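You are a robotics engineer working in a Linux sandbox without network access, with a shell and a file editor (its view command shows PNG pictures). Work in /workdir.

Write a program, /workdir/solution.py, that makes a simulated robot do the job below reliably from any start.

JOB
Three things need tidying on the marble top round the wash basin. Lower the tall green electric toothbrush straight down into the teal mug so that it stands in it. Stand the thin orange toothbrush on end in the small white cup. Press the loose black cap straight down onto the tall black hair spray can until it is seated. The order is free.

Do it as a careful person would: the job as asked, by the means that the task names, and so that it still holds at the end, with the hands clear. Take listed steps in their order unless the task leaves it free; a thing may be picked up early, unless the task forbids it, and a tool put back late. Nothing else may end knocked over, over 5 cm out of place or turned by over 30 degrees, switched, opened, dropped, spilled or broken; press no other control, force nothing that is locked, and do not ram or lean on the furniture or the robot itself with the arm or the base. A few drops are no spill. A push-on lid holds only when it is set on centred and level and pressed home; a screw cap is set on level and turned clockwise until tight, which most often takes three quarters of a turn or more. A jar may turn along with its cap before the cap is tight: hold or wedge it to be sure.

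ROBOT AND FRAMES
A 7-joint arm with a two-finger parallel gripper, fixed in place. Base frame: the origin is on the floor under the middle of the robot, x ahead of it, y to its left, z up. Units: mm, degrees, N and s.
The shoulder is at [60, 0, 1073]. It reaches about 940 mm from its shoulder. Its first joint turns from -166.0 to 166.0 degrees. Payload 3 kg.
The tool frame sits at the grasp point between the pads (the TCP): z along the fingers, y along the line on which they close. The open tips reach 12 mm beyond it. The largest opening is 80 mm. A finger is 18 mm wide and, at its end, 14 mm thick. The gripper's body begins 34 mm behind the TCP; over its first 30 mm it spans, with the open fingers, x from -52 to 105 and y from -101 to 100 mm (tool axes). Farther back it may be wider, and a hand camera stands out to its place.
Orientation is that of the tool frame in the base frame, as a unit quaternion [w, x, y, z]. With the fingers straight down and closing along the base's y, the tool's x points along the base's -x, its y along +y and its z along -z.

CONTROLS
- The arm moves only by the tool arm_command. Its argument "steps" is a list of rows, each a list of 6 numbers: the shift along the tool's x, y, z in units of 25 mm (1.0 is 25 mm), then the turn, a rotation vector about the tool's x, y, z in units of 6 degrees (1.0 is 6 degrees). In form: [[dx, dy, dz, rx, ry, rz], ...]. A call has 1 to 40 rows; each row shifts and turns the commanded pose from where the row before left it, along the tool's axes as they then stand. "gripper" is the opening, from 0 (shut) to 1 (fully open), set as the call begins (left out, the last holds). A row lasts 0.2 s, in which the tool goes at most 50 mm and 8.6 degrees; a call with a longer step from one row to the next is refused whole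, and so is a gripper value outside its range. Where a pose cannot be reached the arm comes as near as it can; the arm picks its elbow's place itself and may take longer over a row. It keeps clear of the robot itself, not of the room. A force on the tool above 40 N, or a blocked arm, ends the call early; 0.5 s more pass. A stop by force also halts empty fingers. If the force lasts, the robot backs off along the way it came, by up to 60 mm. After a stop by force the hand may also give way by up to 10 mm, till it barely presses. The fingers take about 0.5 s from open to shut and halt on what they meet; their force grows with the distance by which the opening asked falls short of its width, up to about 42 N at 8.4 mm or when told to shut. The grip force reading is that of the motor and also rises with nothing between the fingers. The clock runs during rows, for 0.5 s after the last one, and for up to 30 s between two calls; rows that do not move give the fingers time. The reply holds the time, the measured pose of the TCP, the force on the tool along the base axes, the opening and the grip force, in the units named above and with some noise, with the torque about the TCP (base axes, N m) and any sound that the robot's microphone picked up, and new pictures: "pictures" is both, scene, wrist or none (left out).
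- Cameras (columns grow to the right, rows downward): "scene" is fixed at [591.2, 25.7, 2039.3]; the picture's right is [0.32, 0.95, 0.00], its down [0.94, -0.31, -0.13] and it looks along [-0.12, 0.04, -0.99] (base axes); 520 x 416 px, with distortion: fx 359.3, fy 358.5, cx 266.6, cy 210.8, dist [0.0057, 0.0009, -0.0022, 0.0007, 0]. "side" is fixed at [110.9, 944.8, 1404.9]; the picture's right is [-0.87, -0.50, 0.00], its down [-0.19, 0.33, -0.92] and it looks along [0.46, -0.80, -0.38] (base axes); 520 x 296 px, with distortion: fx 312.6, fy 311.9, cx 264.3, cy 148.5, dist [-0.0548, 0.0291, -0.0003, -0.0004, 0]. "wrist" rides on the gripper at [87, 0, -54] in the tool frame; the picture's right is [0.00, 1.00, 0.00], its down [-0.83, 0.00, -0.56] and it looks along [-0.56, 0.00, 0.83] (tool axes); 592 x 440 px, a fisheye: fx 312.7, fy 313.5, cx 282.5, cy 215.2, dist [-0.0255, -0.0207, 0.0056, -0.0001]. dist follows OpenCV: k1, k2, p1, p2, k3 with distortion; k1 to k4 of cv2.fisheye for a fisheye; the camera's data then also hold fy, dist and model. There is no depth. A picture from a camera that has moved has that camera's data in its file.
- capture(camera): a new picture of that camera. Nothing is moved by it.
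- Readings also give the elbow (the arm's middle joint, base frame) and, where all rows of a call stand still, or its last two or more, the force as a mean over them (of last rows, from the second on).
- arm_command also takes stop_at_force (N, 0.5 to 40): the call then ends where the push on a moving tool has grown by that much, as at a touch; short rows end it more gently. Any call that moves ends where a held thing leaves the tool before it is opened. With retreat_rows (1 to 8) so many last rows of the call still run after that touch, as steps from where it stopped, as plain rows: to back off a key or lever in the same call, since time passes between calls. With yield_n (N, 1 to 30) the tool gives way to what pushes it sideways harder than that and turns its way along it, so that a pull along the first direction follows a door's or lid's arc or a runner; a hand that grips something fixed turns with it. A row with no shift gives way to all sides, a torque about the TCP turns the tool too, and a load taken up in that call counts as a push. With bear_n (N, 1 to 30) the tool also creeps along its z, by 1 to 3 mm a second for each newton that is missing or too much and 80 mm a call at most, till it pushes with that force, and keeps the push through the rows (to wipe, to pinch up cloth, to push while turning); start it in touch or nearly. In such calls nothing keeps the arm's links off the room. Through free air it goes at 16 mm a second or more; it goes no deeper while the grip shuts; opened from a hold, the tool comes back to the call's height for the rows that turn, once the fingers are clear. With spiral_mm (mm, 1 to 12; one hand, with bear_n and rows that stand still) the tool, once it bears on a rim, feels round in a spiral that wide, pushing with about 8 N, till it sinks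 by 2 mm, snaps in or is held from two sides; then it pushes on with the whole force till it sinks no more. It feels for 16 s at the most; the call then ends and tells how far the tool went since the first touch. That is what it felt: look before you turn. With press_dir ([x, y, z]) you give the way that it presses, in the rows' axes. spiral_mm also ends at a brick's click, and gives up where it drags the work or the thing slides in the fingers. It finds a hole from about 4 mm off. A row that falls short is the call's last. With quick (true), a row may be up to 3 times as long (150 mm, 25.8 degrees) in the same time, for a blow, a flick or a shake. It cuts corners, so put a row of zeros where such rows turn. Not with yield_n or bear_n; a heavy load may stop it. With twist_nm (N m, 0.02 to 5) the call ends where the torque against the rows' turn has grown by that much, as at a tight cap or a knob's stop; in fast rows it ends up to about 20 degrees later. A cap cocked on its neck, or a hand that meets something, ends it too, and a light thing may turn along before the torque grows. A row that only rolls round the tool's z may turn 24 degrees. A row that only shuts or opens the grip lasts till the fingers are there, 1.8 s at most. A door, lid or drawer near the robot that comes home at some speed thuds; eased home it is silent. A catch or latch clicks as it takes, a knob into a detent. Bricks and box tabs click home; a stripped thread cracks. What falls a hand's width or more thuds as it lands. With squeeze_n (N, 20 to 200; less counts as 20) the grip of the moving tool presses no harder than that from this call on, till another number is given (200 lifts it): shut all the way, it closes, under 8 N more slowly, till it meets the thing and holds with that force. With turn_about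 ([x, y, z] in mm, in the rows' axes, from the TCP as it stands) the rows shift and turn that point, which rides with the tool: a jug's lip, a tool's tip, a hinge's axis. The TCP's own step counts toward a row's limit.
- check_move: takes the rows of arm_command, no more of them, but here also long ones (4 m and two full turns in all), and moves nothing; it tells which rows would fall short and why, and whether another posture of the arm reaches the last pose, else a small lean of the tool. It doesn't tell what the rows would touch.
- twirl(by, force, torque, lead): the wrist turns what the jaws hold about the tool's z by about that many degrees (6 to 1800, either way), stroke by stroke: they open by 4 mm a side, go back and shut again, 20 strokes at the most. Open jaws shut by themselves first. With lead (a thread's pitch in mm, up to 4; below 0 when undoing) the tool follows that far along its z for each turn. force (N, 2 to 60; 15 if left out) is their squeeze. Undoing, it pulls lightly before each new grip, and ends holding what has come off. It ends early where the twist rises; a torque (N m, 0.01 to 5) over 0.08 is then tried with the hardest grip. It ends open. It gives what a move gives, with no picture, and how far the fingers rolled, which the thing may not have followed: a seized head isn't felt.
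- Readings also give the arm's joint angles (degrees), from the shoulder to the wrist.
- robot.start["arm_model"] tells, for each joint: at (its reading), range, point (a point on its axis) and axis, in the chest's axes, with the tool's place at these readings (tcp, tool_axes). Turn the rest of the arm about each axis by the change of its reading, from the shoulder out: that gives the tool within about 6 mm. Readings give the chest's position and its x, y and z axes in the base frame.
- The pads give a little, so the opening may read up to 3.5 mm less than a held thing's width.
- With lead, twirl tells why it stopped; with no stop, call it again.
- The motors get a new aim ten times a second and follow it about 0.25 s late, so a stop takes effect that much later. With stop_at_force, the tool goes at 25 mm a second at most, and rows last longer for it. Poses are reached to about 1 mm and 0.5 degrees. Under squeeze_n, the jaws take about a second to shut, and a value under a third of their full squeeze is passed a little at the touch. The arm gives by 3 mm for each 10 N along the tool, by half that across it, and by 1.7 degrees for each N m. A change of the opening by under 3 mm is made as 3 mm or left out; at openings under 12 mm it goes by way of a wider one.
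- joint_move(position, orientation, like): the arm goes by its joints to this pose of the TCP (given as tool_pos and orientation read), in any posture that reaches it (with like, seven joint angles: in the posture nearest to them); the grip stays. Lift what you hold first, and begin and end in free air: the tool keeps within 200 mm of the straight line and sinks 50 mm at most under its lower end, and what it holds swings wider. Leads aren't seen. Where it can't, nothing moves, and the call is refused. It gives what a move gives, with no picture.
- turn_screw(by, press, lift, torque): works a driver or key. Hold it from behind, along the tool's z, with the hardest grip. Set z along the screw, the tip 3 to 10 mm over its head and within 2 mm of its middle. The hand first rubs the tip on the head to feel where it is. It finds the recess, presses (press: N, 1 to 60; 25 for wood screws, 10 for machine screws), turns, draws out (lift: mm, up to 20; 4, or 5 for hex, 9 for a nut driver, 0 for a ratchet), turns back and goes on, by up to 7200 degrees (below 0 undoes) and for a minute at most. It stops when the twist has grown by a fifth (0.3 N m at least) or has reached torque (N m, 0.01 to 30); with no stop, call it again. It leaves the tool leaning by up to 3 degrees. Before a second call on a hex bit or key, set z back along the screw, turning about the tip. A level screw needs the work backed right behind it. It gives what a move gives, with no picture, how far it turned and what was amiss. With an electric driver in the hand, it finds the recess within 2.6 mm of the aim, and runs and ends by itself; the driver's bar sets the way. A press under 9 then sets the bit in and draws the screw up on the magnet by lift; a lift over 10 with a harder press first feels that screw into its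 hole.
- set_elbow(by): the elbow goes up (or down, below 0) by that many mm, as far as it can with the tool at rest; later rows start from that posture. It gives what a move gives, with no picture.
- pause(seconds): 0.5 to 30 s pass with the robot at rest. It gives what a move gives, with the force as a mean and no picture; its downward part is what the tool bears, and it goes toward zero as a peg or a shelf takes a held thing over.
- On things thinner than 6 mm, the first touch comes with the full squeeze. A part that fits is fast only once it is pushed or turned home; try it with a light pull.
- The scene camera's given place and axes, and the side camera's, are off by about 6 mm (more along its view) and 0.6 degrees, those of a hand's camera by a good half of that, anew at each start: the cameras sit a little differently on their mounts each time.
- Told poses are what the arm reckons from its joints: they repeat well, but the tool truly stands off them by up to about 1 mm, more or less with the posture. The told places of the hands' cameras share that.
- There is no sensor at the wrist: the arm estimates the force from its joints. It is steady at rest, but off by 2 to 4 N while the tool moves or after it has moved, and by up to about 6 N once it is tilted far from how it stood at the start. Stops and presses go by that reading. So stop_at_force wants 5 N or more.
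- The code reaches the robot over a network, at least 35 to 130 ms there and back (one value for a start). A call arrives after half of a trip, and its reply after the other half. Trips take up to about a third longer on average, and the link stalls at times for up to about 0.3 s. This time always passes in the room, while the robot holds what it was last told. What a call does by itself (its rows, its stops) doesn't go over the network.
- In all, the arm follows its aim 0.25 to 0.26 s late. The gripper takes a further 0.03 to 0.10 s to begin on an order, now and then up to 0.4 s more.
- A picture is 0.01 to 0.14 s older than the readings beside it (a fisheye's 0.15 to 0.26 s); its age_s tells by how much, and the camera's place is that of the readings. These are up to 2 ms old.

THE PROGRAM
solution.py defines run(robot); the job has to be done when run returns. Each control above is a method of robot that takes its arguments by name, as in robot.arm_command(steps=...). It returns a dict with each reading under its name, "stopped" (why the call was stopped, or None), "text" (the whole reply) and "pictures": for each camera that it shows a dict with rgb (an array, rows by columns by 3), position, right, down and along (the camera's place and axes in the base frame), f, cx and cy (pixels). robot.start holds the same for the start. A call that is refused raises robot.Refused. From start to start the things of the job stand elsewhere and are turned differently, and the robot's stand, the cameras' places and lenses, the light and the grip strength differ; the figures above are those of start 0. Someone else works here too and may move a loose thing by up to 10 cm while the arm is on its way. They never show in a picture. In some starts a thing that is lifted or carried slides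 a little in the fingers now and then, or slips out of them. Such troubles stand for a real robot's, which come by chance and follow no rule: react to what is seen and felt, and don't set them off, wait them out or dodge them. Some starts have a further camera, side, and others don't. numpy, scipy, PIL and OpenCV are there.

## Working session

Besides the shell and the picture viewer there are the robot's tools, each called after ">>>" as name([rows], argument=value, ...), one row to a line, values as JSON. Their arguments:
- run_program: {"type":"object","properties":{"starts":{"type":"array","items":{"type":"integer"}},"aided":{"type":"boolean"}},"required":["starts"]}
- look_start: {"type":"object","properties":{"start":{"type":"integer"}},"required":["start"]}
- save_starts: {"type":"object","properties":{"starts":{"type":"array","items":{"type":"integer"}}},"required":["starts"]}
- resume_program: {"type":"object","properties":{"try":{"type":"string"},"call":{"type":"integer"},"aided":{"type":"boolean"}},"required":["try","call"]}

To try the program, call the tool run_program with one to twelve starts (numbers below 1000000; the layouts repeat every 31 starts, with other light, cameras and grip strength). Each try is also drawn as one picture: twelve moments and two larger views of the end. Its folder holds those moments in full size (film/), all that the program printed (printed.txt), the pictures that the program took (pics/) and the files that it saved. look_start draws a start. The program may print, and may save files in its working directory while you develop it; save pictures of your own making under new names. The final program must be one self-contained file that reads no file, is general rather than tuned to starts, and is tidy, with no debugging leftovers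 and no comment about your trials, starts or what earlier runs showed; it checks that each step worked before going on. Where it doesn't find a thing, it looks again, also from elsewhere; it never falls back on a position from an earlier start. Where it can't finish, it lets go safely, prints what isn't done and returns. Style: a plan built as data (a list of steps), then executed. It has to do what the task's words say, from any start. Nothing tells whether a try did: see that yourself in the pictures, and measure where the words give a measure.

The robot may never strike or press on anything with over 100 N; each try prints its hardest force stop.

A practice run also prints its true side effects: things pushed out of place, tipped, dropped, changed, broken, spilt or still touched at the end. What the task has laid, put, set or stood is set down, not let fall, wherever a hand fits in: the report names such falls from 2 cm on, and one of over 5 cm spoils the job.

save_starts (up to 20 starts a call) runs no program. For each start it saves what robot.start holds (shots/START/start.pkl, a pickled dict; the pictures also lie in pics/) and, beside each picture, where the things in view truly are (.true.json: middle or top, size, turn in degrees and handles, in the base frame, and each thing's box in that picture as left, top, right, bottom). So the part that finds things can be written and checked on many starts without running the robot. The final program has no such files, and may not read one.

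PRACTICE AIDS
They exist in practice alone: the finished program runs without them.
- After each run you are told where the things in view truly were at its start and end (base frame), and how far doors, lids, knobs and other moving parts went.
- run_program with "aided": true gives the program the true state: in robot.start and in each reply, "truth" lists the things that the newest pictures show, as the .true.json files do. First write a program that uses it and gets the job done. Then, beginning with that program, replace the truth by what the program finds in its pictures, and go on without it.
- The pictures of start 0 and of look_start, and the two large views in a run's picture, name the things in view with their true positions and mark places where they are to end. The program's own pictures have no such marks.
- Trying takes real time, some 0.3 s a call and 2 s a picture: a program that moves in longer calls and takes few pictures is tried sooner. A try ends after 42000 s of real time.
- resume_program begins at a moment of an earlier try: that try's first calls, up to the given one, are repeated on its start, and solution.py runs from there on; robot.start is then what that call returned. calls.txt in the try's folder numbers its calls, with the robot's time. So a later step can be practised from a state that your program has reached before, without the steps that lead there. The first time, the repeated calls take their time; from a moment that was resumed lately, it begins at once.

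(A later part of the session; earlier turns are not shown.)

```bash
cd /workdir && cat src/10_base.py src/20_camera.py src/25_room.py
```

```text
"""Tidy the wash basin: electric toothbrush into the mug, thin toothbrush into the cup, cap onto the can.

Lengths are in mm, angles in degrees, and places in the robot's base frame unless said otherwise.
"""
import itertools
from collections import namedtuple
from contextlib import contextmanager
from dataclasses import dataclass, replace

import cv2
import numpy as np
from scipy.ndimage import map_coordinates
from scipy.optimize import least_squares
from scipy.sparse.csgraph import dijkstra
from scipy.spatial.transform import Rotation

UP = np.array([0.0, 0.0, 1.0])


class Trouble(Exception):
    """An attempt cannot go on as planned."""


class Lost(Trouble):
    """A thing has been looked for everywhere in vain."""


# ---------------------------------------------------------------- geometry

def unit(v):
    return v / np.maximum(np.linalg.norm(v, axis=-1, keepdims=True), 1e-9)


def turn(vector):
    """Rotation matrix of a rotation vector in degrees."""
    return Rotation.from_rotvec(np.asarray(vector, float), degrees=True).as_matrix()


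def turn_vector(rot):
    return Rotation.from_matrix(rot).as_rotvec(degrees=True)


def turn_between(a, b):
    """The smallest rotation that takes direction a to direction b; the nudge picks one if they are opposite."""
    normal = np.cross(a, b + 1e-7)
    return turn(unit(normal) * np.degrees(np.arctan2(np.linalg.norm(normal), a @ b)))


def angle_between(a, b):
    return float(np.degrees(np.arccos(np.clip(unit(a) @ unit(b), -1, 1))))


def heading(degrees):
    a = np.radians(degrees)
    return np.stack([np.cos(a), np.sin(a), np.zeros_like(a)], -1)


def bearing(v):
    return float(np.degrees(np.arctan2(v[1], v[0])))


def hand_turn(azimuth, tilt, camera_ahead):
    """Tool axes with the fingers tilted from straight down towards the azimuth, closing level."""
    sides = 1.0 if camera_ahead else -1.0
    return turn([0, 0, azimuth]) @ turn([0, -tilt, 0]) @ np.diag([sides, -sides, -1.0])


class Pose(namedtuple("Pose", "pos rot")):
    def shifted(self, by):
        return Pose(self.pos + by, self.rot)

    def backed(self, distance):
        return self.shifted(-distance * self.rot[:, 2])

    def towards(self, other, share):
        swing = turn(share * turn_vector(self.rot.T @ other.rot))
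        return Pose(self.pos + share * (other.pos - self.pos), self.rot @ swing)

    def gap(self, other):
        return float(np.linalg.norm(other.pos - self.pos)), float(np.linalg.norm(turn_vector(self.rot.T @ other.rot)))


# ---------------------------------------------------------------- the things

# A piece of a turned solid between two heights along its axis. The cue names the colour that tells it from
# what is around it. Its edges are the Sides, the Foot ring, the Top ring or a whole Ring; f and t bound a label.
# A part may count only if the thing is lying or if it is not, and may stand proud of the axis towards the camera.
Part = namedtuple("Part", "h0 r0 h1 r1 cue edges lying proud", defaults=(None, 0))
# The bulk lists cylinders (h0, h1, radius) that contain the thing; up to the core it has its first part's colour.
Model = namedtuple("Model", "name height core rest_height bulk parts")

ELECTRIC = Model("electric toothbrush", 218, 135, 14.5, ((0, 141, 15), (141, 190, 5), (190, 218, 16)), (
    Part(0, 14.2, 100, 14.5, "green", "SF"), Part(100, 14.5, 139, 11.8, "green", "ST"),
    Part(146, 4.6, 190, 3.8, "pale", "S")))
BRUSH = Model("orange toothbrush", 180, 130, 5, ((0, 150, 6), (150, 180, 9)), (
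    Part(1, 3, 10, 5.9, "orange", "SF"), Part(10, 5.9, 102, 5.9, "orange", "S"),
    Part(102, 6.0, 140, 3.1, "orange", "S"), Part(140, 3.1, 150, 4.6, "orange", "S"),
    Part(150, 4.2, 180, 4.2, "orange", "ST", False), Part(153, 5, 177, 5, "pale", "f", True, 9)))
MUG = Model("teal mug", 95, 90, 31, ((0, 95, 35),), (Part(0, 27.3, 95, 33.5, "teal", "SFT"),))
CUP = Model("white cup", 70, 70, 28, ((0, 70, 30),), (
    Part(70, 30, 70, 30, "pale", "R"), Part(30, 27, 70, 29.5, "pale", "S"), Part(70, 27, 70, 27, "hollow", "R")))
CAN = Model("spray can", 198, 160, 23.5, ((0, 175, 24), (175, 198, 12)), (
    Part(0, 22.7, 170, 22.7, "black", "SFT"), Part(170.7, 18.5, 170.7, 18.5, "bright", "R"),
    Part(186, 7, 198, 7, "bright", "ST")))
CAP = Model("black cap", 40, 35, 24, ((0, 40, 24),), (Part(0, 23.7, 40, 23.5, "black", "SFT"),))
SOAP = Model("soap dispenser", 188, 70, 30, ((0, 140, 40), (140, 188, 30)), (Part(15, 27, 90, 29, "blue", "SFT"),))
GEL = Model("shower gel", 197, 95, 27, ((0, 165, 43), (165, 197, 20)), (
    Part(58, 28, 90, 28, "olive", "ft"), Part(178, 18, 194, 18, "pale", "ST")))
SHAMPOO = Model("shampoo", 166, 160, 22, ((0, 135, 36), (135, 166, 20)), (Part(135, 17, 164, 17, "navy", "SFT"),))
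ROSE = Model("rose water", 88, 68, 14, ((0, 88, 17),), (Part(55, 13, 70, 13, "pink", "SF"),))
VESSEL_FLOOR = 4.0
CAP_SEAT = 170.0


@dataclass(frozen=True)
class Thing:
    """A model at a place: the middle of its foot and the direction from there to its top."""
    model: Model
    foot: np.ndarray
    axis: np.ndarray

    def at(self, height):
        return self.foot + np.multiply.outer(height, self.axis)

    @property
    def tilt(self):
        return angle_between(self.axis, UP)

    @property
    def is_lying(self):
        return 45 < self.tilt < 135

    def rings(self, grow=0.0):
        """For each cylinder of the bulk, points round both its ends."""
        spokes = heading(np.arange(0, 360, 30.0)) @ turn_between(UP, self.axis).T
        return [(self.at(np.array([h0, h1]))[:, None] + (r + grow) * spokes).reshape(-1, 3) for h0, h1, r in self.model.bulk]

    def seen_from(self, pose):
        return replace(self, foot=(self.foot - pose.pos) @ pose.rot, axis=self.axis @ pose.rot)

    def carried_by(self, pose):
        return replace(self, foot=pose.pos + pose.rot @ self.foot, axis=pose.rot @ self.axis)

    def shifted(self, by):
        return replace(self, foot=self.foot + by)

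    def offset(self, other):
        """The largest shift of either end between two places of the same thing."""
        ends = np.array([0.0, self.model.height])
        return float(np.linalg.norm(self.at(ends) - other.at(ends), axis=1).max())


# ---------------------------------------------------------------- the vanity

COUNTER = 880.0
RIM_HEIGHT = 13.0
BASIN = np.array([235.0, 278.0])
RIM = np.array([227.0, 267.0])
BOWL_MIDDLE, BOWL = np.array([-25.0, 0.0]), np.array([158.0, 212.0])
# Heights in the bowl: of its wall by the share of the way out, and of its floor by the distance from the plug.
BOWL_WALL = ((0.6, 0.7, 0.97, 1.0, 1.01), (-140, -107, -35, -10, 13))
PLUG, BOWL_FLOOR = np.array([17.0, 0.0]), ((17, 21, 200), (-120, -133, -96))
TAP_MIDDLE, TAP_HALF = np.array([120.0, -10.0, 40.0]), np.array([80.0, 22.0, 55.0])
SIDE_WALLS, MIRROR_FRAME = 570.0, 274.0
BACK_EDGE = 288.0
SEALANT = 292.5
COUNTER_HALF_WIDTH = 480.0
WING_FRONT = -97.0


def ellipse_distance(xy, half_axes):
    """Signed distance from an ellipse about the origin, good near its edge."""
    k = np.linalg.norm(xy / half_axes, axis=-1)
    return k * (k - 1) / np.maximum(np.linalg.norm(xy / half_axes ** 2, axis=-1), 1e-9)


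class Vanity:
    """The wash stand's own frame: origin on the counter level mid-basin, x towards the mirror."""

    def __init__(self, x, y, yaw):
        self.origin, self.yaw, self.rot = np.array([x, y, COUNTER]), yaw, turn([0, 0, yaw])

    def local(self, points):
        return (points - self.origin) @ self.rot

    def world(self, points):
        return np.asarray(points, float) @ self.rot.T + self.origin

    @staticmethod
    def edge_margin(p):
        """How far inside the counter's outline local points lie."""
        front = np.maximum(p[..., 0] - WING_FRONT, -ellipse_distance(p[..., :2] - [60, 0], np.array([350.0, 385.0])))
        return np.minimum(np.minimum(BACK_EDGE - p[..., 0], COUNTER_HALF_WIDTH - np.abs(p[..., 1])), front)

    @staticmethod
    def surface(p):
        """The height of the marble, the basin's rim or its bowl under local points."""
        wall = np.interp(np.linalg.norm((p[..., :2] - BOWL_MIDDLE) / BOWL, axis=-1), *BOWL_WALL)
        floor = np.interp(np.linalg.norm(p[..., :2] - PLUG, axis=-1), *BOWL_FLOOR)
        return np.where(np.linalg.norm(p[..., :2] / RIM, axis=-1) < 1, np.maximum(wall, floor), 0.0)

    def height(self, points):
        """How high points of the base frame are above what lies under them."""
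        p = self.local(points)
        return p[..., 2] - self.surface(p)

    def marble_margin(self, p):
        return np.minimum(self.edge_margin(p), ellipse_distance(p[..., :2], RIM))

    def spots(self, step, basin_too=False):
        """A grid of places on the marble."""
        x, y = np.meshgrid(np.arange(-300, BACK_EDGE, step), np.arange(-COUNTER_HALF_WIDTH, COUNTER_HALF_WIDTH, step))
        p = np.stack([x.ravel(), y.ravel(), np.zeros(x.size)], -1)
        return self.world(p[(self.edge_margin(p) if basin_too else self.marble_margin(p)) > 0])
# ---------------------------------------------------------------- the hand and its camera

def box(x, y, z):
    return np.array(list(itertools.product(x, y, z)), float)


def finger_pieces(opening):
    """The fingers as convex pieces in the tool frame."""
    w = opening / 2
    tip = box((-9, 9), (w, w + 14), (-9, 12))
    shank = np.vstack([box((-9, 9), (w, w + 14), [-9]), box((-10, 10), (w + 8, w + 27), [-34])])
    return [piece * [1, side, 1] for piece in (tip, shank) for side in (1, -1)]


PALM = [box((-19, 21), (y, y + 20), (-34, -60)) for y in range(-100, 100, 20)]
PADS = np.array([[3.0, 43.6, 0.4], [3.0, -43.6, 0.4]])


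def ramp(value, low, high):
    return np.clip((value - low) / (high - low), 0, 1)


def hue(red, blue, reach):
    return lambda light, r, b: ramp(np.hypot(r - red, b - blue) / reach, 1.0, 0.2)


# How much a pixel looks like a colour, from its log brightness and its log red and blue against green,
# all taken relative to the white of the basin.
CUES = {
    "green": hue(-0.33, -0.14, 0.36), "teal": hue(-0.72, -0.03, 0.68), "orange": hue(0.47, -0.62, 0.6),
    "pale": hue(0.0, 0.0, 0.15), "blue": hue(-0.7, 0.3, 0.7), "olive": hue(-0.03, -0.45, 0.3),
    "navy": hue(-0.15, 0.3, 0.3), "pink": hue(0.45, 0.15, 0.4),
    "black": lambda light, r, b: ramp(light, -0.35, -2.05) * ramp(r, -0.3, -0.15) * 2,
    "light": lambda light, r, b: light,
    "hollow": lambda light, r, b: ramp(light, 0.2, -1.2) * 2.5,
    "bright": lambda light, r, b: ramp(light, -1.2, 0.0) * hue(0.0, -0.03, 0.4)(light, r, b),
    "cool": lambda light, r, b: np.clip(b - r, -0.4, 0.4) * 6,
}


class Eye:
    """What is known of the hand camera: the error of its mount, and how white looks in it."""

    def __init__(self):
        self.mount_error, self.white = np.zeros(6), np.full(3, 5.0)


class View:
    """A picture of the hand camera. Pixels that show the hand read as NaN."""
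    FIELD = 1.03

    def __init__(self, eye, picture, tool, opening):
        self.eye, self.tool, self.load = eye, tool, None
        axes = np.array([picture["right"], picture["down"], picture["along"]], float).T
        self.told = Pose(np.array(picture["position"], float), Rotation.from_matrix(axes).as_matrix())
        self.focus, self.centre = np.array([picture["f"], picture["fy"]]), np.array([picture["cx"], picture["cy"]])
        self.lens = np.array([1.0, *picture["dist"][:4]])[::-1]
        self.colour = np.log(cv2.GaussianBlur(np.asarray(picture["rgb"], np.float32), (0, 0), 0.7) + 6)
        self.remount()
        hand = np.zeros(self.colour.shape[:2], np.uint8)
        for piece in finger_pieces(opening) + PALM:
            self.paint(hand, tool.pos + piece @ tool.rot.T, 1)
        self.hidden = cv2.dilate(hand, np.ones((11, 11))) > 0

    def remount(self):
        error = self.eye.mount_error
        self.pos = self.told.pos + self.told.rot @ error[:3]
        self.rot, self.cues = self.told.rot @ turn(error[3:]), {}

    def project(self, points, field=FIELD):
        q = (points - self.pos) @ self.rot
        off = np.hypot(q[..., 0], q[..., 1]) + 1e-9
        angle = np.arctan2(off, q[..., 2])
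        scale = np.where(angle < field, angle * np.polyval(self.lens, np.minimum(angle, 1.2) ** 2) / off, np.nan)
        return self.centre + self.focus * q[..., :2] * scale[..., None]

    def rays(self, pixels):
        q = (pixels - self.centre) / self.focus
        bent = np.linalg.norm(q, axis=-1, keepdims=True)
        angle = bent
        for _ in range(8):
            angle = bent / np.polyval(self.lens, np.minimum(angle, 1.2) ** 2)
        return np.concatenate([unit(q) * np.sin(angle), np.cos(angle)], -1) @ self.rot.T

    def on_counter(self, pixels):
        rays = self.rays(pixels)
        return self.pos + rays * (COUNTER - self.pos[2]) / rays[..., 2:]

    def pixel_size(self, points):
        return np.linalg.norm(points - self.pos, axis=-1) / self.focus[0]

    def paint(self, image, points, value):
        pixels = self.project(points, field=1.5)
        pixels = pixels[np.isfinite(pixels[:, 0])]
        if len(pixels) > 2:
            cv2.fillConvexPoly(image, cv2.convexHull(pixels.round().astype(np.int32)), value)

    def cue(self, name):
        if name not in self.cues:
            c = (self.colour - self.eye.white).astype(np.float32)
            image = CUES[name](c.mean(2), c[..., 0] - c[..., 1], c[..., 2] - c[..., 1])
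            self.cues[name] = np.where(self.hidden, np.nan, image)
        return self.cues[name]

    def read(self, image, points, order=1):
        """An image's values where points show in it."""
        pixels = np.nan_to_num(self.project(points), nan=-9.0)
        return map_coordinates(image, [pixels[..., 1], pixels[..., 0]], order=order, cval=np.nan)
# ---------------------------------------------------------------- finding the vanity, calibrating the camera

def basin_ring(grow, height):
    t = np.linspace(0, 2 * np.pi, 90, endpoint=False)
    return np.column_stack([(BASIN + grow) * heading(np.degrees(t))[:, :2], np.full(len(t), height)])


def vanity_score(views, places, width):
    """How clearly the basin's edge and the sealant along the back show, for places (x, y, yaw) of the vanity."""
    rot = turn(np.outer(places[:, 2], UP))
    origin = np.column_stack([places[:, :2], np.full(len(places), COUNTER)])[:, None]
    line = np.array([[SEALANT, y, 3.0] for y in np.linspace(-420, 460, 45)])
    across, score = np.array([width, 0, 0]), 0.0
    for view in views:
        def cool(points):
            return view.read(view.cue("cool"), origin + points @ rot.transpose(0, 2, 1))
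        edge = cool(basin_ring(-width, 6)) - cool(basin_ring(width, 6))
        ridge = cool(line) - np.maximum(cool(line + across + [4, 0, 0]), cool(line - across - [4, 0, 0]))
        score += np.nansum(np.clip(edge, -0.3, 0.7), 1) + np.nansum(np.clip(ridge, 0, 0.7), 1)
    return score / len(views) / 90


def refine_vanity(views, vanity):
    place = np.array([*vanity.origin[:2], vanity.yaw])
    around = box((-1, 0, 1), (-1, 0, 1), (-0.3, 0, 0.3))
    for step, width in ((8, 12), (4, 7), (2, 4), (1, 3), (0.4, 3)):
        for _ in range(8):
            places = place + step * around
            scores = vanity_score(views, places, width)
            place = places[scores.argmax()]
    return Vanity(*place), scores.max()


def find_vanity(view):
    """The vanity in a picture from above, or None."""
    ahead = bearing(view.pos + 400 * view.rot[:, 2])
    places = box(np.arange(350, 750, 20), np.arange(-400, 400, 20), ahead + np.arange(-75, 76, 15))
    places[:, :2] = places[:, :2] @ turn([0, 0, ahead])[:2, :2].T
    best = places[np.argsort(-vanity_score([view], places, 18))[:5]]
    vanity, score = max((refine_vanity([view], Vanity(*place)) for place in best), key=lambda found: found[1])
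    return vanity if score > 0.25 else None


def basin_white(views, vanity):
    ring = vanity.world(basin_ring(-35, RIM_HEIGHT))
    return np.array([np.nanmedian([v.read(v.colour[..., c], ring) for v in views]) for c in range(3)])


def marble_matches(views, vanity, slack):
    """Pixels of pairs of views that show the same vein of the marble, as (view, view, pixels, pixels)."""
    step, half = 1.5, 14
    x, y = np.meshgrid(np.arange(-290, BACK_EDGE, step), np.arange(-480, 480, step), indexing="ij")
    local = np.stack([x, y, 0 * x], -1)
    points, maps = vanity.world(local), []
    for view in views:
        grey = view.read(np.where(view.hidden, np.nan, view.colour.mean(2)), points)
        steep = unit(view.pos - points)[..., 2] > 0.45
        usable = np.isfinite(grey) & steep & (view.pixel_size(points) < 2.2) & (vanity.marble_margin(local) > 12)
        grey = np.nan_to_num(grey, nan=5.0).astype(np.float32)
        veins = cv2.GaussianBlur(grey, (0, 0), 0.6) - cv2.GaussianBlur(grey, (0, 0), 4)
        maps.append((veins, cv2.erode(usable.astype(np.uint8), np.ones((2 * half - 3,) * 2)) > 0))
    matches, wide = [], half + slack
    for a, b in itertools.combinations(range(len(views)), 2):
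        found = []
        for i, j in 8 * np.argwhere((maps[a][1] & maps[b][1])[wide:-wide:8, wide:-wide:8]) + wide:
            fit = cv2.matchTemplate(maps[b][0][i - wide:i + wide + 1, j - wide:j + wide + 1],
                                    maps[a][0][i - half:i + half + 1, j - half:j + half + 1], cv2.TM_CCOEFF_NORMED)
            u, v = np.unravel_index(fit.argmax(), fit.shape)
            if fit[u, v] > 0.7 and 0 < min(u, v) and max(u, v) < 2 * slack:
                shift = np.array([u + vertex(*fit[u - 1:u + 2, v]) - slack, v + vertex(*fit[u, v - 1:v + 2]) - slack, 0])
                found.append((views[a].project(points[i, j]), views[b].project(points[i, j] + vanity.rot @ shift * step)))
        if found:
            matches.append((views[a], views[b], *np.array(found).transpose(1, 0, 2)))
    return matches


def vertex(before, peak, after):
    """Where the parabola through three equally spaced values has its top, from the middle one."""
    return 0.5 * (before - after) / np.minimum(before - 2 * peak + after, -1e-9)


def pad_guess(view):
    return view.project(view.tool.pos + PADS @ view.tool.rot.T)


def pad_pixels(views):
    """Where the middles of the two black finger pads show in views taken with the hand wide open, or None."""
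    light, middles = np.exp(np.max([view.colour.mean(2) for view in views], 0)), []
    for u, v in pad_guess(views[0]).round().astype(int):
        dark, bright = (np.median(light[v - r:v + r, u - r:u + r]) for r in (6, 50))
        black = (light < dark + 0.35 * (bright - dark)).astype(np.uint8)
        _, labels, stats, centres = cv2.connectedComponentsWithStats(black, connectivity=4)
        if not 1600 < stats[labels[v, u], cv2.CC_STAT_AREA] < 2900:
            return None
        middles.append(centres[labels[v, u]])
    return np.array(middles)


def calibrate(eye, views, vanity):
    """Corrects the camera's mount so that all views agree on the marble's veins and show the pads where they are."""
    def disagreement(error):
        eye.mount_error = error
        for view in views:
            view.remount()
        gaps = np.concatenate([[0], *((a.on_counter(in_a) - b.on_counter(in_b))[:, :2].ravel()
                                      for a, b, in_a, in_b in matches)])
        veins = np.sign(gaps) * np.sqrt(np.log1p((6 * gaps / slack) ** 2) / len(gaps))
        marks = [] if pads is None else np.ravel(pad_guess(views[0]) - pads)
        return np.concatenate([2 * slack * veins, np.multiply(5, marks), error / [8, 8, 8, 1, 1, 1]])

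    pads = pad_pixels(views)
    for slack in (11, 4):
        matches = marble_matches(views, vanity, slack)
        disagreement(least_squares(disagreement, eye.mount_error).x)
```

```bash
cd /workdir && cat src/30_vision.py src/35_tracker.py
```

```text
# ---------------------------------------------------------------- finding things by their outlines

Edge = namedtuple("Edge", "points normals weights part")


def outline(model, feet, axes, camera):
    """The edges that a model shows to a camera, for a batch of places. Points that crowd together weigh less."""
    feet, axes = feet[:, None], axes[:, None]
    level = np.sum((camera - feet) * axes, -1)
    radial = camera - feet - level[..., None] * axes
    near = unit(radial)
    sideways = np.cross(axes, near)
    arc, lying = np.linspace(-0.85, 0.85, 7), abs(axes[..., 2]).mean() < 0.7
    for part in (part for part in model.parts if part.lying in (None, lying)):
        slope = (part.r1 - part.r0) / max(part.h1 - part.h0, 1)
        graze = np.arccos(np.clip((part.r0 + slope * (level - part.h0)) / np.linalg.norm(radial, axis=-1), -1, 1))
        front, back = arc * graze, np.pi + arc * (np.pi - graze)
        count = max(int((part.h1 - part.h0) / 12), 3)
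        along = np.tile(part.h0 + (np.arange(count) + 0.5) / count * (part.h1 - part.h0), 2)
        curves = {"S": (along, graze * np.repeat([-1, 1], count)),
                  "F": (part.h0, np.where(level > part.h0, front, back)),
                  "T": (part.h1, np.where(level > part.h1, back, front)),
                  "f": (part.h0, front / 2), "t": (part.h1, front / 2),
                  "R": (part.h1, np.linspace(0, 2 * np.pi, 16, endpoint=False) + 0 * graze)}
        for kind in part.edges:
            height, angle = np.reshape(curves[kind][0], (-1, 1)), curves[kind][1][..., None]
            spoke = np.cos(angle) * near + np.sin(angle) * sideways
            points = feet + part.proud * near + height * axes + (part.r0 + slope * (height - part.h0)) * spoke
            normals = np.cross(axes + slope * spoke if kind == "S" else np.cross(axes, spoke), unit(points - camera))
            spread = np.minimum(np.ptp(angle, axis=1), 1) * (np.linalg.norm(normals, axis=-1) if kind == "S" else 1)
            middle = feet + part.proud * near + axes * (part.h0 + part.h1) / 2 + part.r0 * spoke * (kind in "ft")
            normals = unit(normals) * np.sign(np.sum(normals * (points - middle), -1, keepdims=True))
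            yield Edge(points, normals, np.broadcast_to(ramp(spread, 0.1, 0.45), points.shape[:2]), part)


def cover(view, things, grow=2.0):
    """For each pixel, the distance to the nearest of the things that shows there."""
    image = np.full(view.hidden.shape, 1e4, np.float32)
    pieces = [ring for thing in things + ([view.load] if view.load else []) for ring in thing.rings(grow)]
    for distance, k in sorted(((np.linalg.norm(p - view.pos, axis=1).min(), k) for k, p in enumerate(pieces)), reverse=True):
        view.paint(image, pieces[k], float(distance))
    return image


def uncovered(view, covers, points):
    return view.read(covers, points, order=0) > np.linalg.norm(points - view.pos, axis=-1)


class Sight:
    """Some views in which to find one thing, with the other things that may hide it."""

    def __init__(self, views, model, others):
        self.model, self.views = model, [(view, cover(view, others)) for view in views]
        # Where less than so many outlines' worth shows, the score is cut in proportion.
        self.least = 0.35 if len(views) == 1 else 1.0

    def colour(self, cue, points):
        """How strongly a colour shows at some points, on the mean."""
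        values = np.concatenate([view.read(view.cue(cue), points) for view, _ in self.views])
        return np.nansum(values) / max(np.isfinite(values).sum(), 1)

    def girth(self, thing, h0, h1):
        """For each view, how wide the thing's colour shows between two heights; NaN where these are hidden."""
        line, widths = thing.at(np.linspace(h0, h1, 8)), []
        for view, covers in self.views:
            across = unit(np.cross(thing.axis, line - view.pos))[:, None] * np.arange(-11, 12)[:, None]
            width = view.read(view.cue(self.model.parts[0].cue), line[:, None] + across).sum(1)
            shown = np.isfinite(width) & uncovered(view, covers, line)
            widths.append(width[shown].mean() if shown.sum() > 3 else np.nan)
        return np.array(widths)

    def contrast(self, feet, axes, width):
        """For a batch of places: the mean step in colour across the outline, and how many outlines' worth shows."""
        total, seen, count = 0.0, 0.0, 0
        for view, covers in self.views:
            for edge in outline(self.model, feet, axes, view.pos):
                reach = np.maximum(width, 2 * view.pixel_size(edge.points))[..., None]
                part, cue = edge.part, view.cue(edge.part.cue)
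                outer = edge.points + edge.normals * (np.minimum(reach, 1.8) if part.cue == "hollow" else reach)
                inner = edge.points - edge.normals * np.minimum(reach, (part.r0 + part.r1) / 2)
                step = view.read(cue, inner) - view.read(cue, outer)
                shown = edge.weights * (np.isfinite(step) & uncovered(view, covers, edge.points))
                total += (shown * np.clip(np.nan_to_num(step), -0.3, 0.6)).sum(1) / 0.6
                seen, count = seen + shown.sum(1), count + shown.shape[1]
        whole = count / len(self.views)
        return total / np.maximum(seen, whole * self.least), seen / whole

    def judge(self, thing):
        score, shown = self.contrast(thing.foot[None], thing.axis[None], 2.0)
        return float(score[0]), float(shown[0])

    def edges(self, thing, reach):
        """The edges found near the outline: model points, normals, offsets along these, and weights.

        Blur makes a part look thicker or thinner; the last result holds each part's effect on the offsets.
        """
        found, steps = [], np.linspace(-1, 1, 29)
        for view, covers in self.views:
            for edge in outline(self.model, thing.foot[None], thing.axis[None], view.pos):
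                points, normals = edge.points[0], edge.normals[0]
                pixel = view.pixel_size(points)
                offsets = np.outer(np.maximum(reach, 3 * pixel) + 1.5 * pixel, steps)
                values = view.read(view.cue(edge.part.cue), points[:, None] + normals[:, None] * offsets[..., None])
                fall = np.nan_to_num(values[:, :-4] - values[:, 4:], nan=-1.0)
                rows, k = np.arange(len(points)), (fall * (1 - 0.5 * steps[2:-2] ** 2))[:, 1:-1].argmax(1) + 1
                before, peak, after = fall[rows, k - 1], fall[rows, k], fall[rows, k + 1]
                offset = offsets[rows, k + 2] + np.clip(vertex(before, peak, after), -1, 1) * (offsets[:, 1] - offsets[:, 0])
                good = (peak > 0.06) & (np.minimum(before, after) > -0.5) & uncovered(view, covers, points)
                weight = np.sqrt(edge.weights[0] * np.clip(peak / 0.3, 0, 1)) / (pixel + 0.3)
                blur = np.outer(pixel + 0.3, [part is edge.part for part in self.model.parts])
                found.append(np.column_stack([points, normals, offset, weight, blur])[good])
        found = np.vstack(found)
        return found[:, :3], found[:, 3:6], found[:, 6], found[:, 7], found[:, 8:]

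    def fit(self, thing, freedom, reach=8.0):
        """The thing moved, within its freedom, until its outline lies on the edges."""
        start, moved = thing, np.zeros(6)
        pivot = start.at(self.model.height / 2)
        shifts, turns = np.diag(freedom.shift), np.diag(np.radians(freedom.turn))
        for reach in (reach, reach / 2, reach / 4, 1.5):
            points, normals, offsets, weights, blur = self.edges(thing, reach)
            rows = np.hstack([normals @ shifts, np.cross(points - pivot, normals) @ turns, 0.4 * blur]) * weights[:, None]
            wanted, prior = offsets * weights, np.append(moved, np.zeros(blur.shape[1]))
            step, scale = 0 * prior, np.maximum(reach * weights / 2, 1.0)
            for narrowing in (2.0, 1.0, 0.7, 0.5, 0.5):
                trust = 1 / (1 + ((wanted - rows @ step) / (scale * narrowing + 0.3)) ** 2)
                step = np.linalg.solve((rows.T * trust) @ rows + np.eye(len(step)), rows.T @ (trust * wanted) - prior)
            moved += step[:6]
            rot = turn(np.degrees(turns @ moved[3:]))
            thing = replace(start, foot=pivot + shifts @ moved[:3] + rot @ (start.foot - pivot), axis=rot @ start.axis)
        return thing

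    def search(self, feet, axes, freedom, width=5.0):
        """The best fit among a batch of places, with its score."""
        part = self.model.parts[0]
        core = feet[:, None] + axes[:, None] * np.linspace(part.h0, self.model.core, 6)[1:, None]
        colour = sum(np.nan_to_num(view.read(view.cue(part.cue), core), nan=0.2).mean(1) for view, _ in self.views)
        likely = np.argsort(-colour)[:2500]
        scores, _ = self.contrast(feet[likely], axes[likely], width)
        results, tried = [], []
        for k in likely[np.argsort(-scores)[:150]]:
            guess = Thing(self.model, feet[k], axes[k])
            if len(tried) < 5 and all(guess.offset(other) > 15 for other in tried):
                tried.append(guess)
                thing = self.fit(guess, freedom)
                results.append((thing, self.judge(thing)[0]))
        return max(results, key=lambda result: result[1])


# How far a fit may shift a thing along the base axes, and turn it about them.
Freedom = namedtuple("Freedom", "shift turn")
STANDING = Freedom((10, 10, 0), (0, 0, 0))
LYING = Freedom((10, 10, 0), (0, 0, 8))
LOOSE = Freedom((10, 10, 10), (8, 8, 8))
IN_VESSEL = Freedom((4, 4, 1), (4, 4, 0))
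# ---------------------------------------------------------------- keeping track of what is where

# Where each of the loose things belongs: in or on what, and with its foot how high above the foot of that.
SEATS = {ELECTRIC: (MUG, VESSEL_FLOOR), BRUSH: (CUP, VESSEL_FLOOR), CAP: (CAN, CAP_SEAT)}
NEEDED = (MUG, ELECTRIC, CUP, BRUSH, CAN, CAP)
BYSTANDERS = (SOAP, GEL, SHAMPOO, ROSE)
# The score from which an outline counts as found.
FOUND = {MUG: 0.6, ELECTRIC: 0.5, CUP: 0.5, BRUSH: 0.5, CAN: 0.35, CAP: 0.6,
         SOAP: 0.3, GEL: 0.3, SHAMPOO: 0.4, ROSE: 0.4}
Area = namedtuple("Area", "middle radius")
EVERYWHERE = Area(0, np.inf)


class Tracker:
    """The places of the things that are not in the hand, each with the views that show it there."""

    def __init__(self, vanity):
        self.vanity, self.things, self.evidence = vanity, {}, {}
        self.doubted, self.delivered = set(), set()

    def knows(self, model):
        return model in self.things and model not in self.doubted

    def sight(self, model, views):
        return Sight(views, model, [thing for thing in self.things.values() if thing.model is not model])

    def goal(self, model):
        target, height = SEATS[model]
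        return Thing(model, self.things[target].at(height), UP)

    def free_spots(self, model, spots, area):
        keep = np.linalg.norm((spots - area.middle)[:, :2], axis=1) < area.radius
        for other in self.things.values():
            if other.model is not model and other.tilt < 10 and other.foot[2] < COUNTER + 2:
                keep &= np.linalg.norm((spots - other.foot)[:, :2], axis=1) > other.model.bulk[0][2]
        return spots[keep]

    def lying(self, model, views, area):
        """Places of a thing that lies on the marble or in the basin, about the spots that show its colour."""
        def resting(points):
            height = COUNTER + self.vanity.surface(self.vanity.local(points)) + model.rest_height
            return np.column_stack([points[:, :2], height])

        spots = resting(self.free_spots(model, self.vanity.spots(5, basin_too=True), area))
        colour = sum(np.nan_to_num(view.read(view.cue(model.parts[0].cue), spots)) for view in views)
        spot, angle, share = box(np.argsort(-colour)[:120], np.arange(0, 360, 6.0), (0.2, 0.5, 0.8)).T
        core = model.core * heading(angle)
        feet = resting(spots[spot.astype(int)] - share[:, None] * core)
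        ends = resting(feet + core)
        return feet, unit(ends - feet)

    def in_vessel(self, model):
        """Places of a thing in its vessel, upright or leaning."""
        vessel = SEATS[model][0]
        play = vessel.bulk[0][2] - 4 - model.bulk[0][2]
        shifts = play * np.vstack([[0, 0, 0], heading(np.arange(0, 360, 30.0)), heading(np.arange(0, 360, 60.0)) / 2])
        feet, mouths = np.repeat(shifts, len(shifts), 0), np.tile(shifts, (len(shifts), 1))
        return self.goal(model).foot + 0.8 * feet, unit(mouths - 0.8 * feet + vessel.height * UP)

    def candidates(self, model, views, area):
        """Batches of places where a thing may be, each with its freedom and a handicap for being unusual."""
        spots = self.free_spots(model, self.vanity.spots(6), area)
        yield spots, np.tile(UP, (len(spots), 1)), STANDING, 0.1 if model is BRUSH else 0.0
        if model in SEATS:
            feet, axes = self.lying(model, views, area)
            flat = np.isclose(feet[:, 2], COUNTER + model.rest_height) & np.isclose(axes[:, 2], 0)
            handicap = 0.0 if model is BRUSH else 0.1
            yield feet[flat], axes[flat], LYING, handicap
            yield feet[~flat], axes[~flat], LOOSE, handicap + 0.08
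        if model is CAP:
            spots = self.free_spots(model, self.vanity.spots(6, basin_too=True), area)
            spots = spots[self.vanity.marble_margin(self.vanity.local(spots)) < 20]
            yield spots - np.outer(self.vanity.height(spots), UP), np.tile(UP, (len(spots), 1)), LOOSE, 0.15

    def best_place(self, model, views, area=EVERYWHERE):
        sight, best = self.sight(model, views), (None, -1.0, None)
        for feet, axes, freedom, handicap in self.candidates(model, views, area):
            if len(feet):
                thing, score = sight.search(feet, axes, freedom)
                if score - handicap > best[1]:
                    best = thing, score - handicap, freedom
        thing, score, freedom = best
        return thing and right_way_round(sight, thing, freedom), score, freedom

    def in_seat(self, model, views):
        """The thing's best place in or on what it belongs to, with a score that allows for its being half hidden."""
        if model not in SEATS or SEATS[model][0] not in self.things:
            return None, 0.0, None
        sight = self.sight(model, views)
        if model is CAP:
            return self.goal(CAP), sight.colour("black", self.things[CAN].at(np.array([184.0, 190, 196]))), IN_VESSEL
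        sight.least = 0.35
        thing, score = sight.search(*self.in_vessel(model), IN_VESSEL)
        return thing, score + 0.15, IN_VESSEL

    def find(self, model, views):
        """Looks for a thing all over the vanity and in its seat, there first if it was put there."""
        self.things.pop(model, None)
        self.doubted.discard(model)
        for search in (self.in_seat, self.best_place)[::1 if model in self.delivered else -1]:
            thing, score, freedom = search(model, views)
            if score > FOUND[model]:
                self.things[model], self.evidence[model] = thing, (views, freedom)
                self.delivered = self.delivered | {model} if freedom is IN_VESSEL else self.delivered - {model}
                return True
        return False

    def follow(self, model, view, closely):
        """Brings a thing's place up to date with a new view. False if it is no longer there."""
        thing, (views, freedom), sight = self.things[model], self.evidence[model], self.sight(model, [view])
        middle, (stay, shown) = thing.at(model.core / 2), sight.judge(thing)
        if shown > (0.35 if closely else 0.7):
            if max(stay, sight.judge(sight.fit(thing, freedom, 4))[0]) < FOUND[model] * (0.4 if closely else 0.2):
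                return False
            # From very near, the hand's shadow runs into the cap's outline.
            if closely and (model is not CAP or np.linalg.norm(view.pos - middle) > 150):
                if model is CAP and stay < 0.85 and shown > 0.7:
                    # From afar, a cap on its side looks much like one that stands.
                    thing, _, freedom = self.best_place(CAP, [view], Area(middle, 30))
                views = views[-3:] + [view]
                sight = self.sight(model, views)
                self.things[model] = right_way_round(sight, sight.fit(thing, freedom, 4), freedom)
                self.evidence[model] = views, freedom
        elif closely:
            other, score, _ = self.best_place(model, [view], Area(middle, 150))
            return score < FOUND[model] + 0.15 or other.offset(thing) < 12 or sight.judge(other)[1] < 0.5
        return True

    def is_seated(self, model):
        return self.knows(model) and self.knows(SEATS[model][0]) and model in self.delivered


def brush_merit(sight, brush):
    """The toothbrush is broad at the handle and narrow at the neck."""
    taper = np.clip(sight.girth(brush, 20, 60) - sight.girth(brush, 124, 148), -4, 4)
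    return sight.judge(brush)[0] + 0.08 * np.nansum(taper) / max(np.isfinite(taper).sum(), 1)


def cap_merit(sight, cap):
    """The cap's open end is far darker than its shut one."""
    merit, disc = 0.0, 12 * heading(np.arange(0, 360, 30.0)) @ turn_between(UP, cap.axis).T
    for view, covers in sight.views:
        facing = unit(view.pos - cap.at(CAP.height / 2)) @ cap.axis
        end = cap.at(CAP.height * (facing > 0)) + disc
        light = view.read(view.cue("light"), end)[uncovered(view, covers, end)]
        if np.isfinite(light).sum() > 6:
            merit += np.sign(facing) * ramp(abs(facing), 0.15, 0.5) * np.clip(np.nanmedian(light) + 2.15, -0.5, 0.5)
    return merit


def right_way_round(sight, thing, freedom):
    """Toothbrush and cap show much the same outline end for end."""
    if thing.model is CAP:
        return thing if cap_merit(sight, thing) >= 0 else Thing(CAP, thing.at(CAP.height), -thing.axis)
    if thing.model is BRUSH and thing.is_lying:
        turned = [sight.fit(Thing(BRUSH, thing.at(length), -thing.axis), freedom) for length in (145, 160, 180, 200)]
        return max([thing] + turned, key=lambda brush: brush_merit(sight, brush))
    return thing


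class Hold:
    """A thing in the fingers: its place in the tool frame, and how it looked there when it was gripped."""
    TOLERANCE = {ELECTRIC: 0.2, BRUSH: 0.33, CAP: 0.15}

    def __init__(self, thing, view, opening):
        held = thing.seen_from(view.tool)
        self.thing = replace(held, foot=held.foot * [1, 0, 1], axis=unit(held.axis * [1, 0, 1]))
        self.model, self.opening, self.cue = thing.model, opening, thing.model.parts[0].cue
        coloured = ((cover(view, [thing], grow=-1) < 1e3) & (view.cue(self.cue) > 0.6)).astype(np.uint8)
        self.pixels = cv2.morphologyEx(coloured, cv2.MORPH_OPEN, np.ones((9, 9))) > 0

    def lost_share(self, view):
        return np.sum(view.cue(self.cue)[self.pixels] < 0.25) / max(self.pixels.sum(), 500)

    def has_shifted(self, view, opening):
        thinner = self.model is not CAP and abs(opening - self.opening) > 1.5
        return thinner or self.lost_share(view) > self.TOLERANCE[self.model]
```

```bash
cd /workdir && cat src/40_chain.py src/45_space.py src/60_arm.py
```

```text
# ---------------------------------------------------------------- kinematics

class Chain:
    """The arm's joints as told by the robot; every method works on a batch of postures."""

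    def __init__(self, start):
        model = start["arm_model"]
        axes, origin = np.array(start["chest axes"], float), np.array(start["chest position"], float)
        self.rest = np.array(model["at"], float)
        self.low, self.high = np.array(model["range"], float).T
        self.points = np.array(model["point"]) @ axes + origin
        self.axes = unit(np.array(model["axis"]) @ axes)
        self.tcp = np.array(model["tcp"]) @ axes + origin
        self.tool = Rotation.from_matrix((np.array(model["tool_axes"]) @ axes).T).as_matrix()
        self.shoulder = self.points[0]

    def forward(self, q):
        """Tool place and axes, and a point and the direction of every joint's axis."""
        rot, shift = np.tile(np.eye(3), (len(q), 1, 1)), np.zeros((len(q), 3))
        points, axes = np.empty((len(q), 7, 3)), np.empty((len(q), 7, 3))
        for i, (point, axis) in enumerate(zip(self.points, self.axes)):
            points[:, i], axes[:, i] = rot @ point + shift, rot @ axis
            k, a = np.cross(np.eye(3), axis), np.radians(q[:, i] - self.rest[i])[:, None, None]
            rot = rot @ (np.eye(3) + np.sin(a) * k + (1 - np.cos(a)) * (k @ k))
            shift = points[:, i] - rot @ point
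        return rot @ self.tcp + shift, rot @ self.tool, points, axes

    def pose(self, q):
        pos, rot, _, _ = self.forward(q[None])
        return Pose(pos[0], rot[0])

    def strain(self, q):
        """0 for a joint in mid range, 1 at its end, signed."""
        return (2 * q - self.low - self.high) / (self.high - self.low)

    def solve(self, pos, rot, q, rounds, ease):
        """Postures near q that reach the poses; the first rounds also raise the elbow and ease the joints."""
        for k in range(rounds):
            at, axes_at, points, axes = self.forward(q)
            error = np.hstack([(pos - at) / 300, np.radians(turn_vector(rot @ axes_at.transpose(0, 2, 1)))])
            jac = np.concatenate([np.cross(axes, at[:, None] - points) / 300, axes], 2)
            pull = np.zeros_like(q)
            if k < ease:
                rise = np.cross(axes, points[:, 3:4] - points)[..., 2] * (np.arange(7) < 3) / 300
                pull = 0.3 * rise - 0.25 * self.strain(q) ** 5
            rest = error - np.einsum("nji,nj->ni", jac, pull)
            gain = np.linalg.solve(jac.transpose(0, 2, 1) @ jac + 1e-3 * np.eye(6), rest[..., None])
            step = pull + (jac @ gain)[..., 0]
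            step *= 0.4 / np.maximum(np.abs(step).max(1, keepdims=True), 0.4)
            q = np.clip(q + np.degrees(step), self.low + 3, self.high - 3)
        return q, np.linalg.norm(error, axis=1) * 300 < 1.0

    def seeds(self, pos):
        """Elbow-up postures towards a place, with the wrist turned every which way."""
        azimuth = bearing(pos - self.shoulder)
        return np.array([[azimuth, 15, 0, 100, roll, 35, spin] for roll in (-110, 0, 110) for spin in (-150, -45, 60)])
# ---------------------------------------------------------------- free space

def balls(x, y, z, radius, counts, margin):
    """Spheres (x, y, z, radius) that stand for a box with a margin round it."""
    centres = box(*(np.linspace(low + radius, high - radius, n) for (low, high), n in zip((x, y, z), counts)))
    return np.column_stack([centres, np.full(len(centres), radius + margin)])


def finger_balls(opening):
    w = opening / 2
    shank = np.array([[0, w + 10, -15, 11], [0, w + 14, -23, 12], [0, w + 17, -30, 12]])
    finger = np.vstack([balls((-9, 9), (w, w + 14), (-9, 12), 2, (3, 2, 3), 0), shank])
    return np.vstack([finger, finger * [1, -1, 1, 1]])


BODY_BALLS = np.vstack([
    balls((-20, 20), (-102, 102), (-62, -34), 9, (3, 12, 2), 3), balls((-30, 30), (-102, 102), (-106, -56), 16, (2, 8, 2), 4),
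    balls((-52, -26), (-17, 17), (-88, -42), 8, (2, 2, 3), 3),
    [[x, y, z, 11] for x, z in ((97, -56), (107, -70), (98, -76), (89, -62)) for y in (-7, 7)],
    [[x, 0, z, 12] for x, z in ((45, -88), (60, -83), (75, -77))],
    [[0, 0, z, 52] for z in (-135, -165, -195, -220)], [[0, -72, -142, 32], [0, -50, -142, 32]]])


def hand_balls(opening):
    return np.vstack([finger_balls(opening), BODY_BALLS])


def thing_balls(thing):
    rows = []
    for h0, h1, r in thing.model.bulk:
        inset = min(r, (h1 - h0) / 2)
        rows += [[*thing.at(h), r] for h in np.linspace(h0 + inset, h1 - inset, int((h1 - h0) / max(r, 10)) + 1)]
    return np.array(rows)


def carried(spheres, pos, rot):
    """Spheres of the tool frame in a batch of tool poses."""
    centres = pos[:, None] + spheres[:, :3] @ rot.transpose(0, 2, 1)
    return np.concatenate([centres, np.broadcast_to(spheres[:, 3:], (len(pos), len(spheres), 1))], -1)


def link_balls(points, axes):
    """Spheres round the elbow, forearm and wrist, from the joints' points and axes."""
    wrist, back, side = points[:, 5], -axes[:, 4], axes[:, 5]
    centres = [(points[:, 3], 90), (wrist, 64), (wrist + 70 * side, 58), ((wrist + points[:, 6]) / 2 - 50 * axes[:, 6], 62)]
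    centres += [(wrist + back * d + 70 * side, 50) for d in (70, 140)] + [(wrist + back * d, 70) for d in (210, 280, 350)]
    return np.stack([np.column_stack([c, np.full(len(c), r)]) for c, r in centres], 1)


def corner_distance(a, b):
    """Distance from the region where both a and b are below zero."""
    return np.hypot(np.maximum(a, 0), np.maximum(b, 0)) + np.minimum(np.maximum(a, b), 0)


def thing_distance(points, thing):
    along = (points - thing.foot) @ thing.axis
    radial = np.sqrt(np.maximum(np.sum((points - thing.foot) ** 2, -1) - along ** 2, 0))
    return np.min([corner_distance(radial - r, np.abs(along - (h0 + h1) / 2) - (h1 - h0) / 2)
                   for h0, h1, r in thing.model.bulk], 0)


class Space:
    """The vanity, the walls round it, the robot's own column and some things to keep clear of."""

    def __init__(self, vanity, shoulder, things):
        self.vanity, self.shoulder, self.things = vanity, shoulder, list(things)

    def headroom(self, spheres):
        """For a batch of sets of spheres: the least height over the counter and the bowl."""
        p = self.vanity.local(spheres[..., :3])
        floor = np.minimum(self.vanity.surface(p), 0)
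        return (corner_distance(p[..., 2] - floor, -self.vanity.edge_margin(p)) - spheres[..., 3]).min(-1)

    def clearance(self, spheres, own=False):
        """For a batch of sets of spheres: the least distance from all else. Spheres of the arm's own links say so."""
        points, p = spheres[..., :3], self.vanity.local(spheres[..., :3])
        x, y, z = np.moveaxis(p, -1, 0)
        ring = np.maximum(ellipse_distance(p[..., :2], RIM), -ellipse_distance(p[..., :2] - BOWL_MIDDLE, BOWL))
        tap = np.linalg.norm(np.maximum(np.abs(p - TAP_MIDDLE) - TAP_HALF, 0), axis=-1)
        gaps = [corner_distance(ring, np.abs(z) - RIM_HEIGHT), tap - 5,
                np.where(z > 105, MIRROR_FRAME, BACK_EDGE) - x, SIDE_WALLS - np.abs(y)]
        if not own:
            column = np.linalg.norm((points - self.shoulder)[..., :2], axis=-1)
            gaps.append(corner_distance(column - 150, points[..., 2] - self.shoulder[2] - 150))
        low, high = points.min((0, 1)) - 150, points.max((0, 1)) + 150
        gaps += [thing_distance(points, thing) - 3 for thing in self.things
                 if np.all((low < thing.at(thing.model.height / 2) + 60) & (thing.at(thing.model.height / 2) - 60 < high))]
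        return (np.min(gaps, 0) - spheres[..., 3]).min(-1)

    def room(self, spheres, own=False):
        return np.minimum(self.headroom(spheres), self.clearance(spheres, own))
# ---------------------------------------------------------------- driving the arm

STILL = [0.0] * 6


class Arm:
    """The robot's controls in terms of poses. Rows count from the commanded pose, which is kept as the aim."""

    def __init__(self, robot):
        self.robot, self.chain, self.eye, self.snapped = robot, Chain(robot.start), Eye(), False
        self.note(robot.start)

    def note(self, reply, aim=None):
        w, x, y, z = reply["orientation"]
        self.pose = Pose(np.array(reply["tool_pos"], float), Rotation.from_quat([x, y, z, w]).as_matrix())
        self.q, self.opening = np.array(reply["joint angles"], float), float(reply["grip_width"])
        self.force, self.stopped = np.array(reply["ft_force"], float), reply.get("stopped")
        self.snapped = self.snapped or "snap" in str(reply.get("heard"))
        self.aim = self.pose if aim is None or self.stopped else aim
        return reply

    def rows(self, target, step):
        distance, angle = self.aim.gap(target)
        count = int(min(max(distance / step, angle / 5) + 1, 36))
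        poses = [self.aim.towards(target, k / count) for k in range(count + 1)]
        return [[*map(float, (b.pos - a.pos) @ a.rot / 25), *map(float, turn_vector(a.rot.T @ b.rot) / 6)]
                for a, b in zip(poses, poses[1:])]

    def glide(self, target, step=15.0, pressing=False, **options):
        """Straight to the target. True if it got there, False if a touch or anything else ended the move."""
        self.note(self.robot.arm_command(steps=self.rows(target, step) + [STILL], **options), target)
        if not pressing and self.pose.gap(target)[0] > 3:
            self.aim = self.pose
            return False
        return not self.stopped

    def swing(self, path, stride=45.0):
        """Along a path of postures, in joint moves short enough to keep to it."""
        for end in path:
            start = self.q
            count = int(np.abs(end - start).max() / stride) + 1
            for k in range(1, count + 1):
                q = start + (end - start) * k / count
                pose = self.chain.pose(q)
                x, y, z, w = map(float, Rotation.from_matrix(pose.rot).as_quat())
                try:
                    reply = self.robot.joint_move(position=pose.pos.tolist(), orientation=[w, x, y, z], like=q.tolist())
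                except self.robot.Refused as refusal:
                    if stride < 10:
                        raise Trouble(f"a joint move was refused ({refusal})") from refusal
                    self.swing([q], stride / 3)
                    continue
                self.note(reply)
                if self.stopped:
                    raise Trouble(f"the arm was stopped on its way ({self.stopped})")

    def grip(self, opening, **options):
        self.note(self.robot.arm_command(steps=[STILL] * 5, gripper=min(opening / 80, 1.0), **options), self.aim)

    def look(self):
        reply = self.note(self.robot.arm_command(steps=[STILL] * 2, pictures="wrist"), self.aim)
        return View(self.eye, reply["pictures"]["wrist"], self.pose, self.opening)
```

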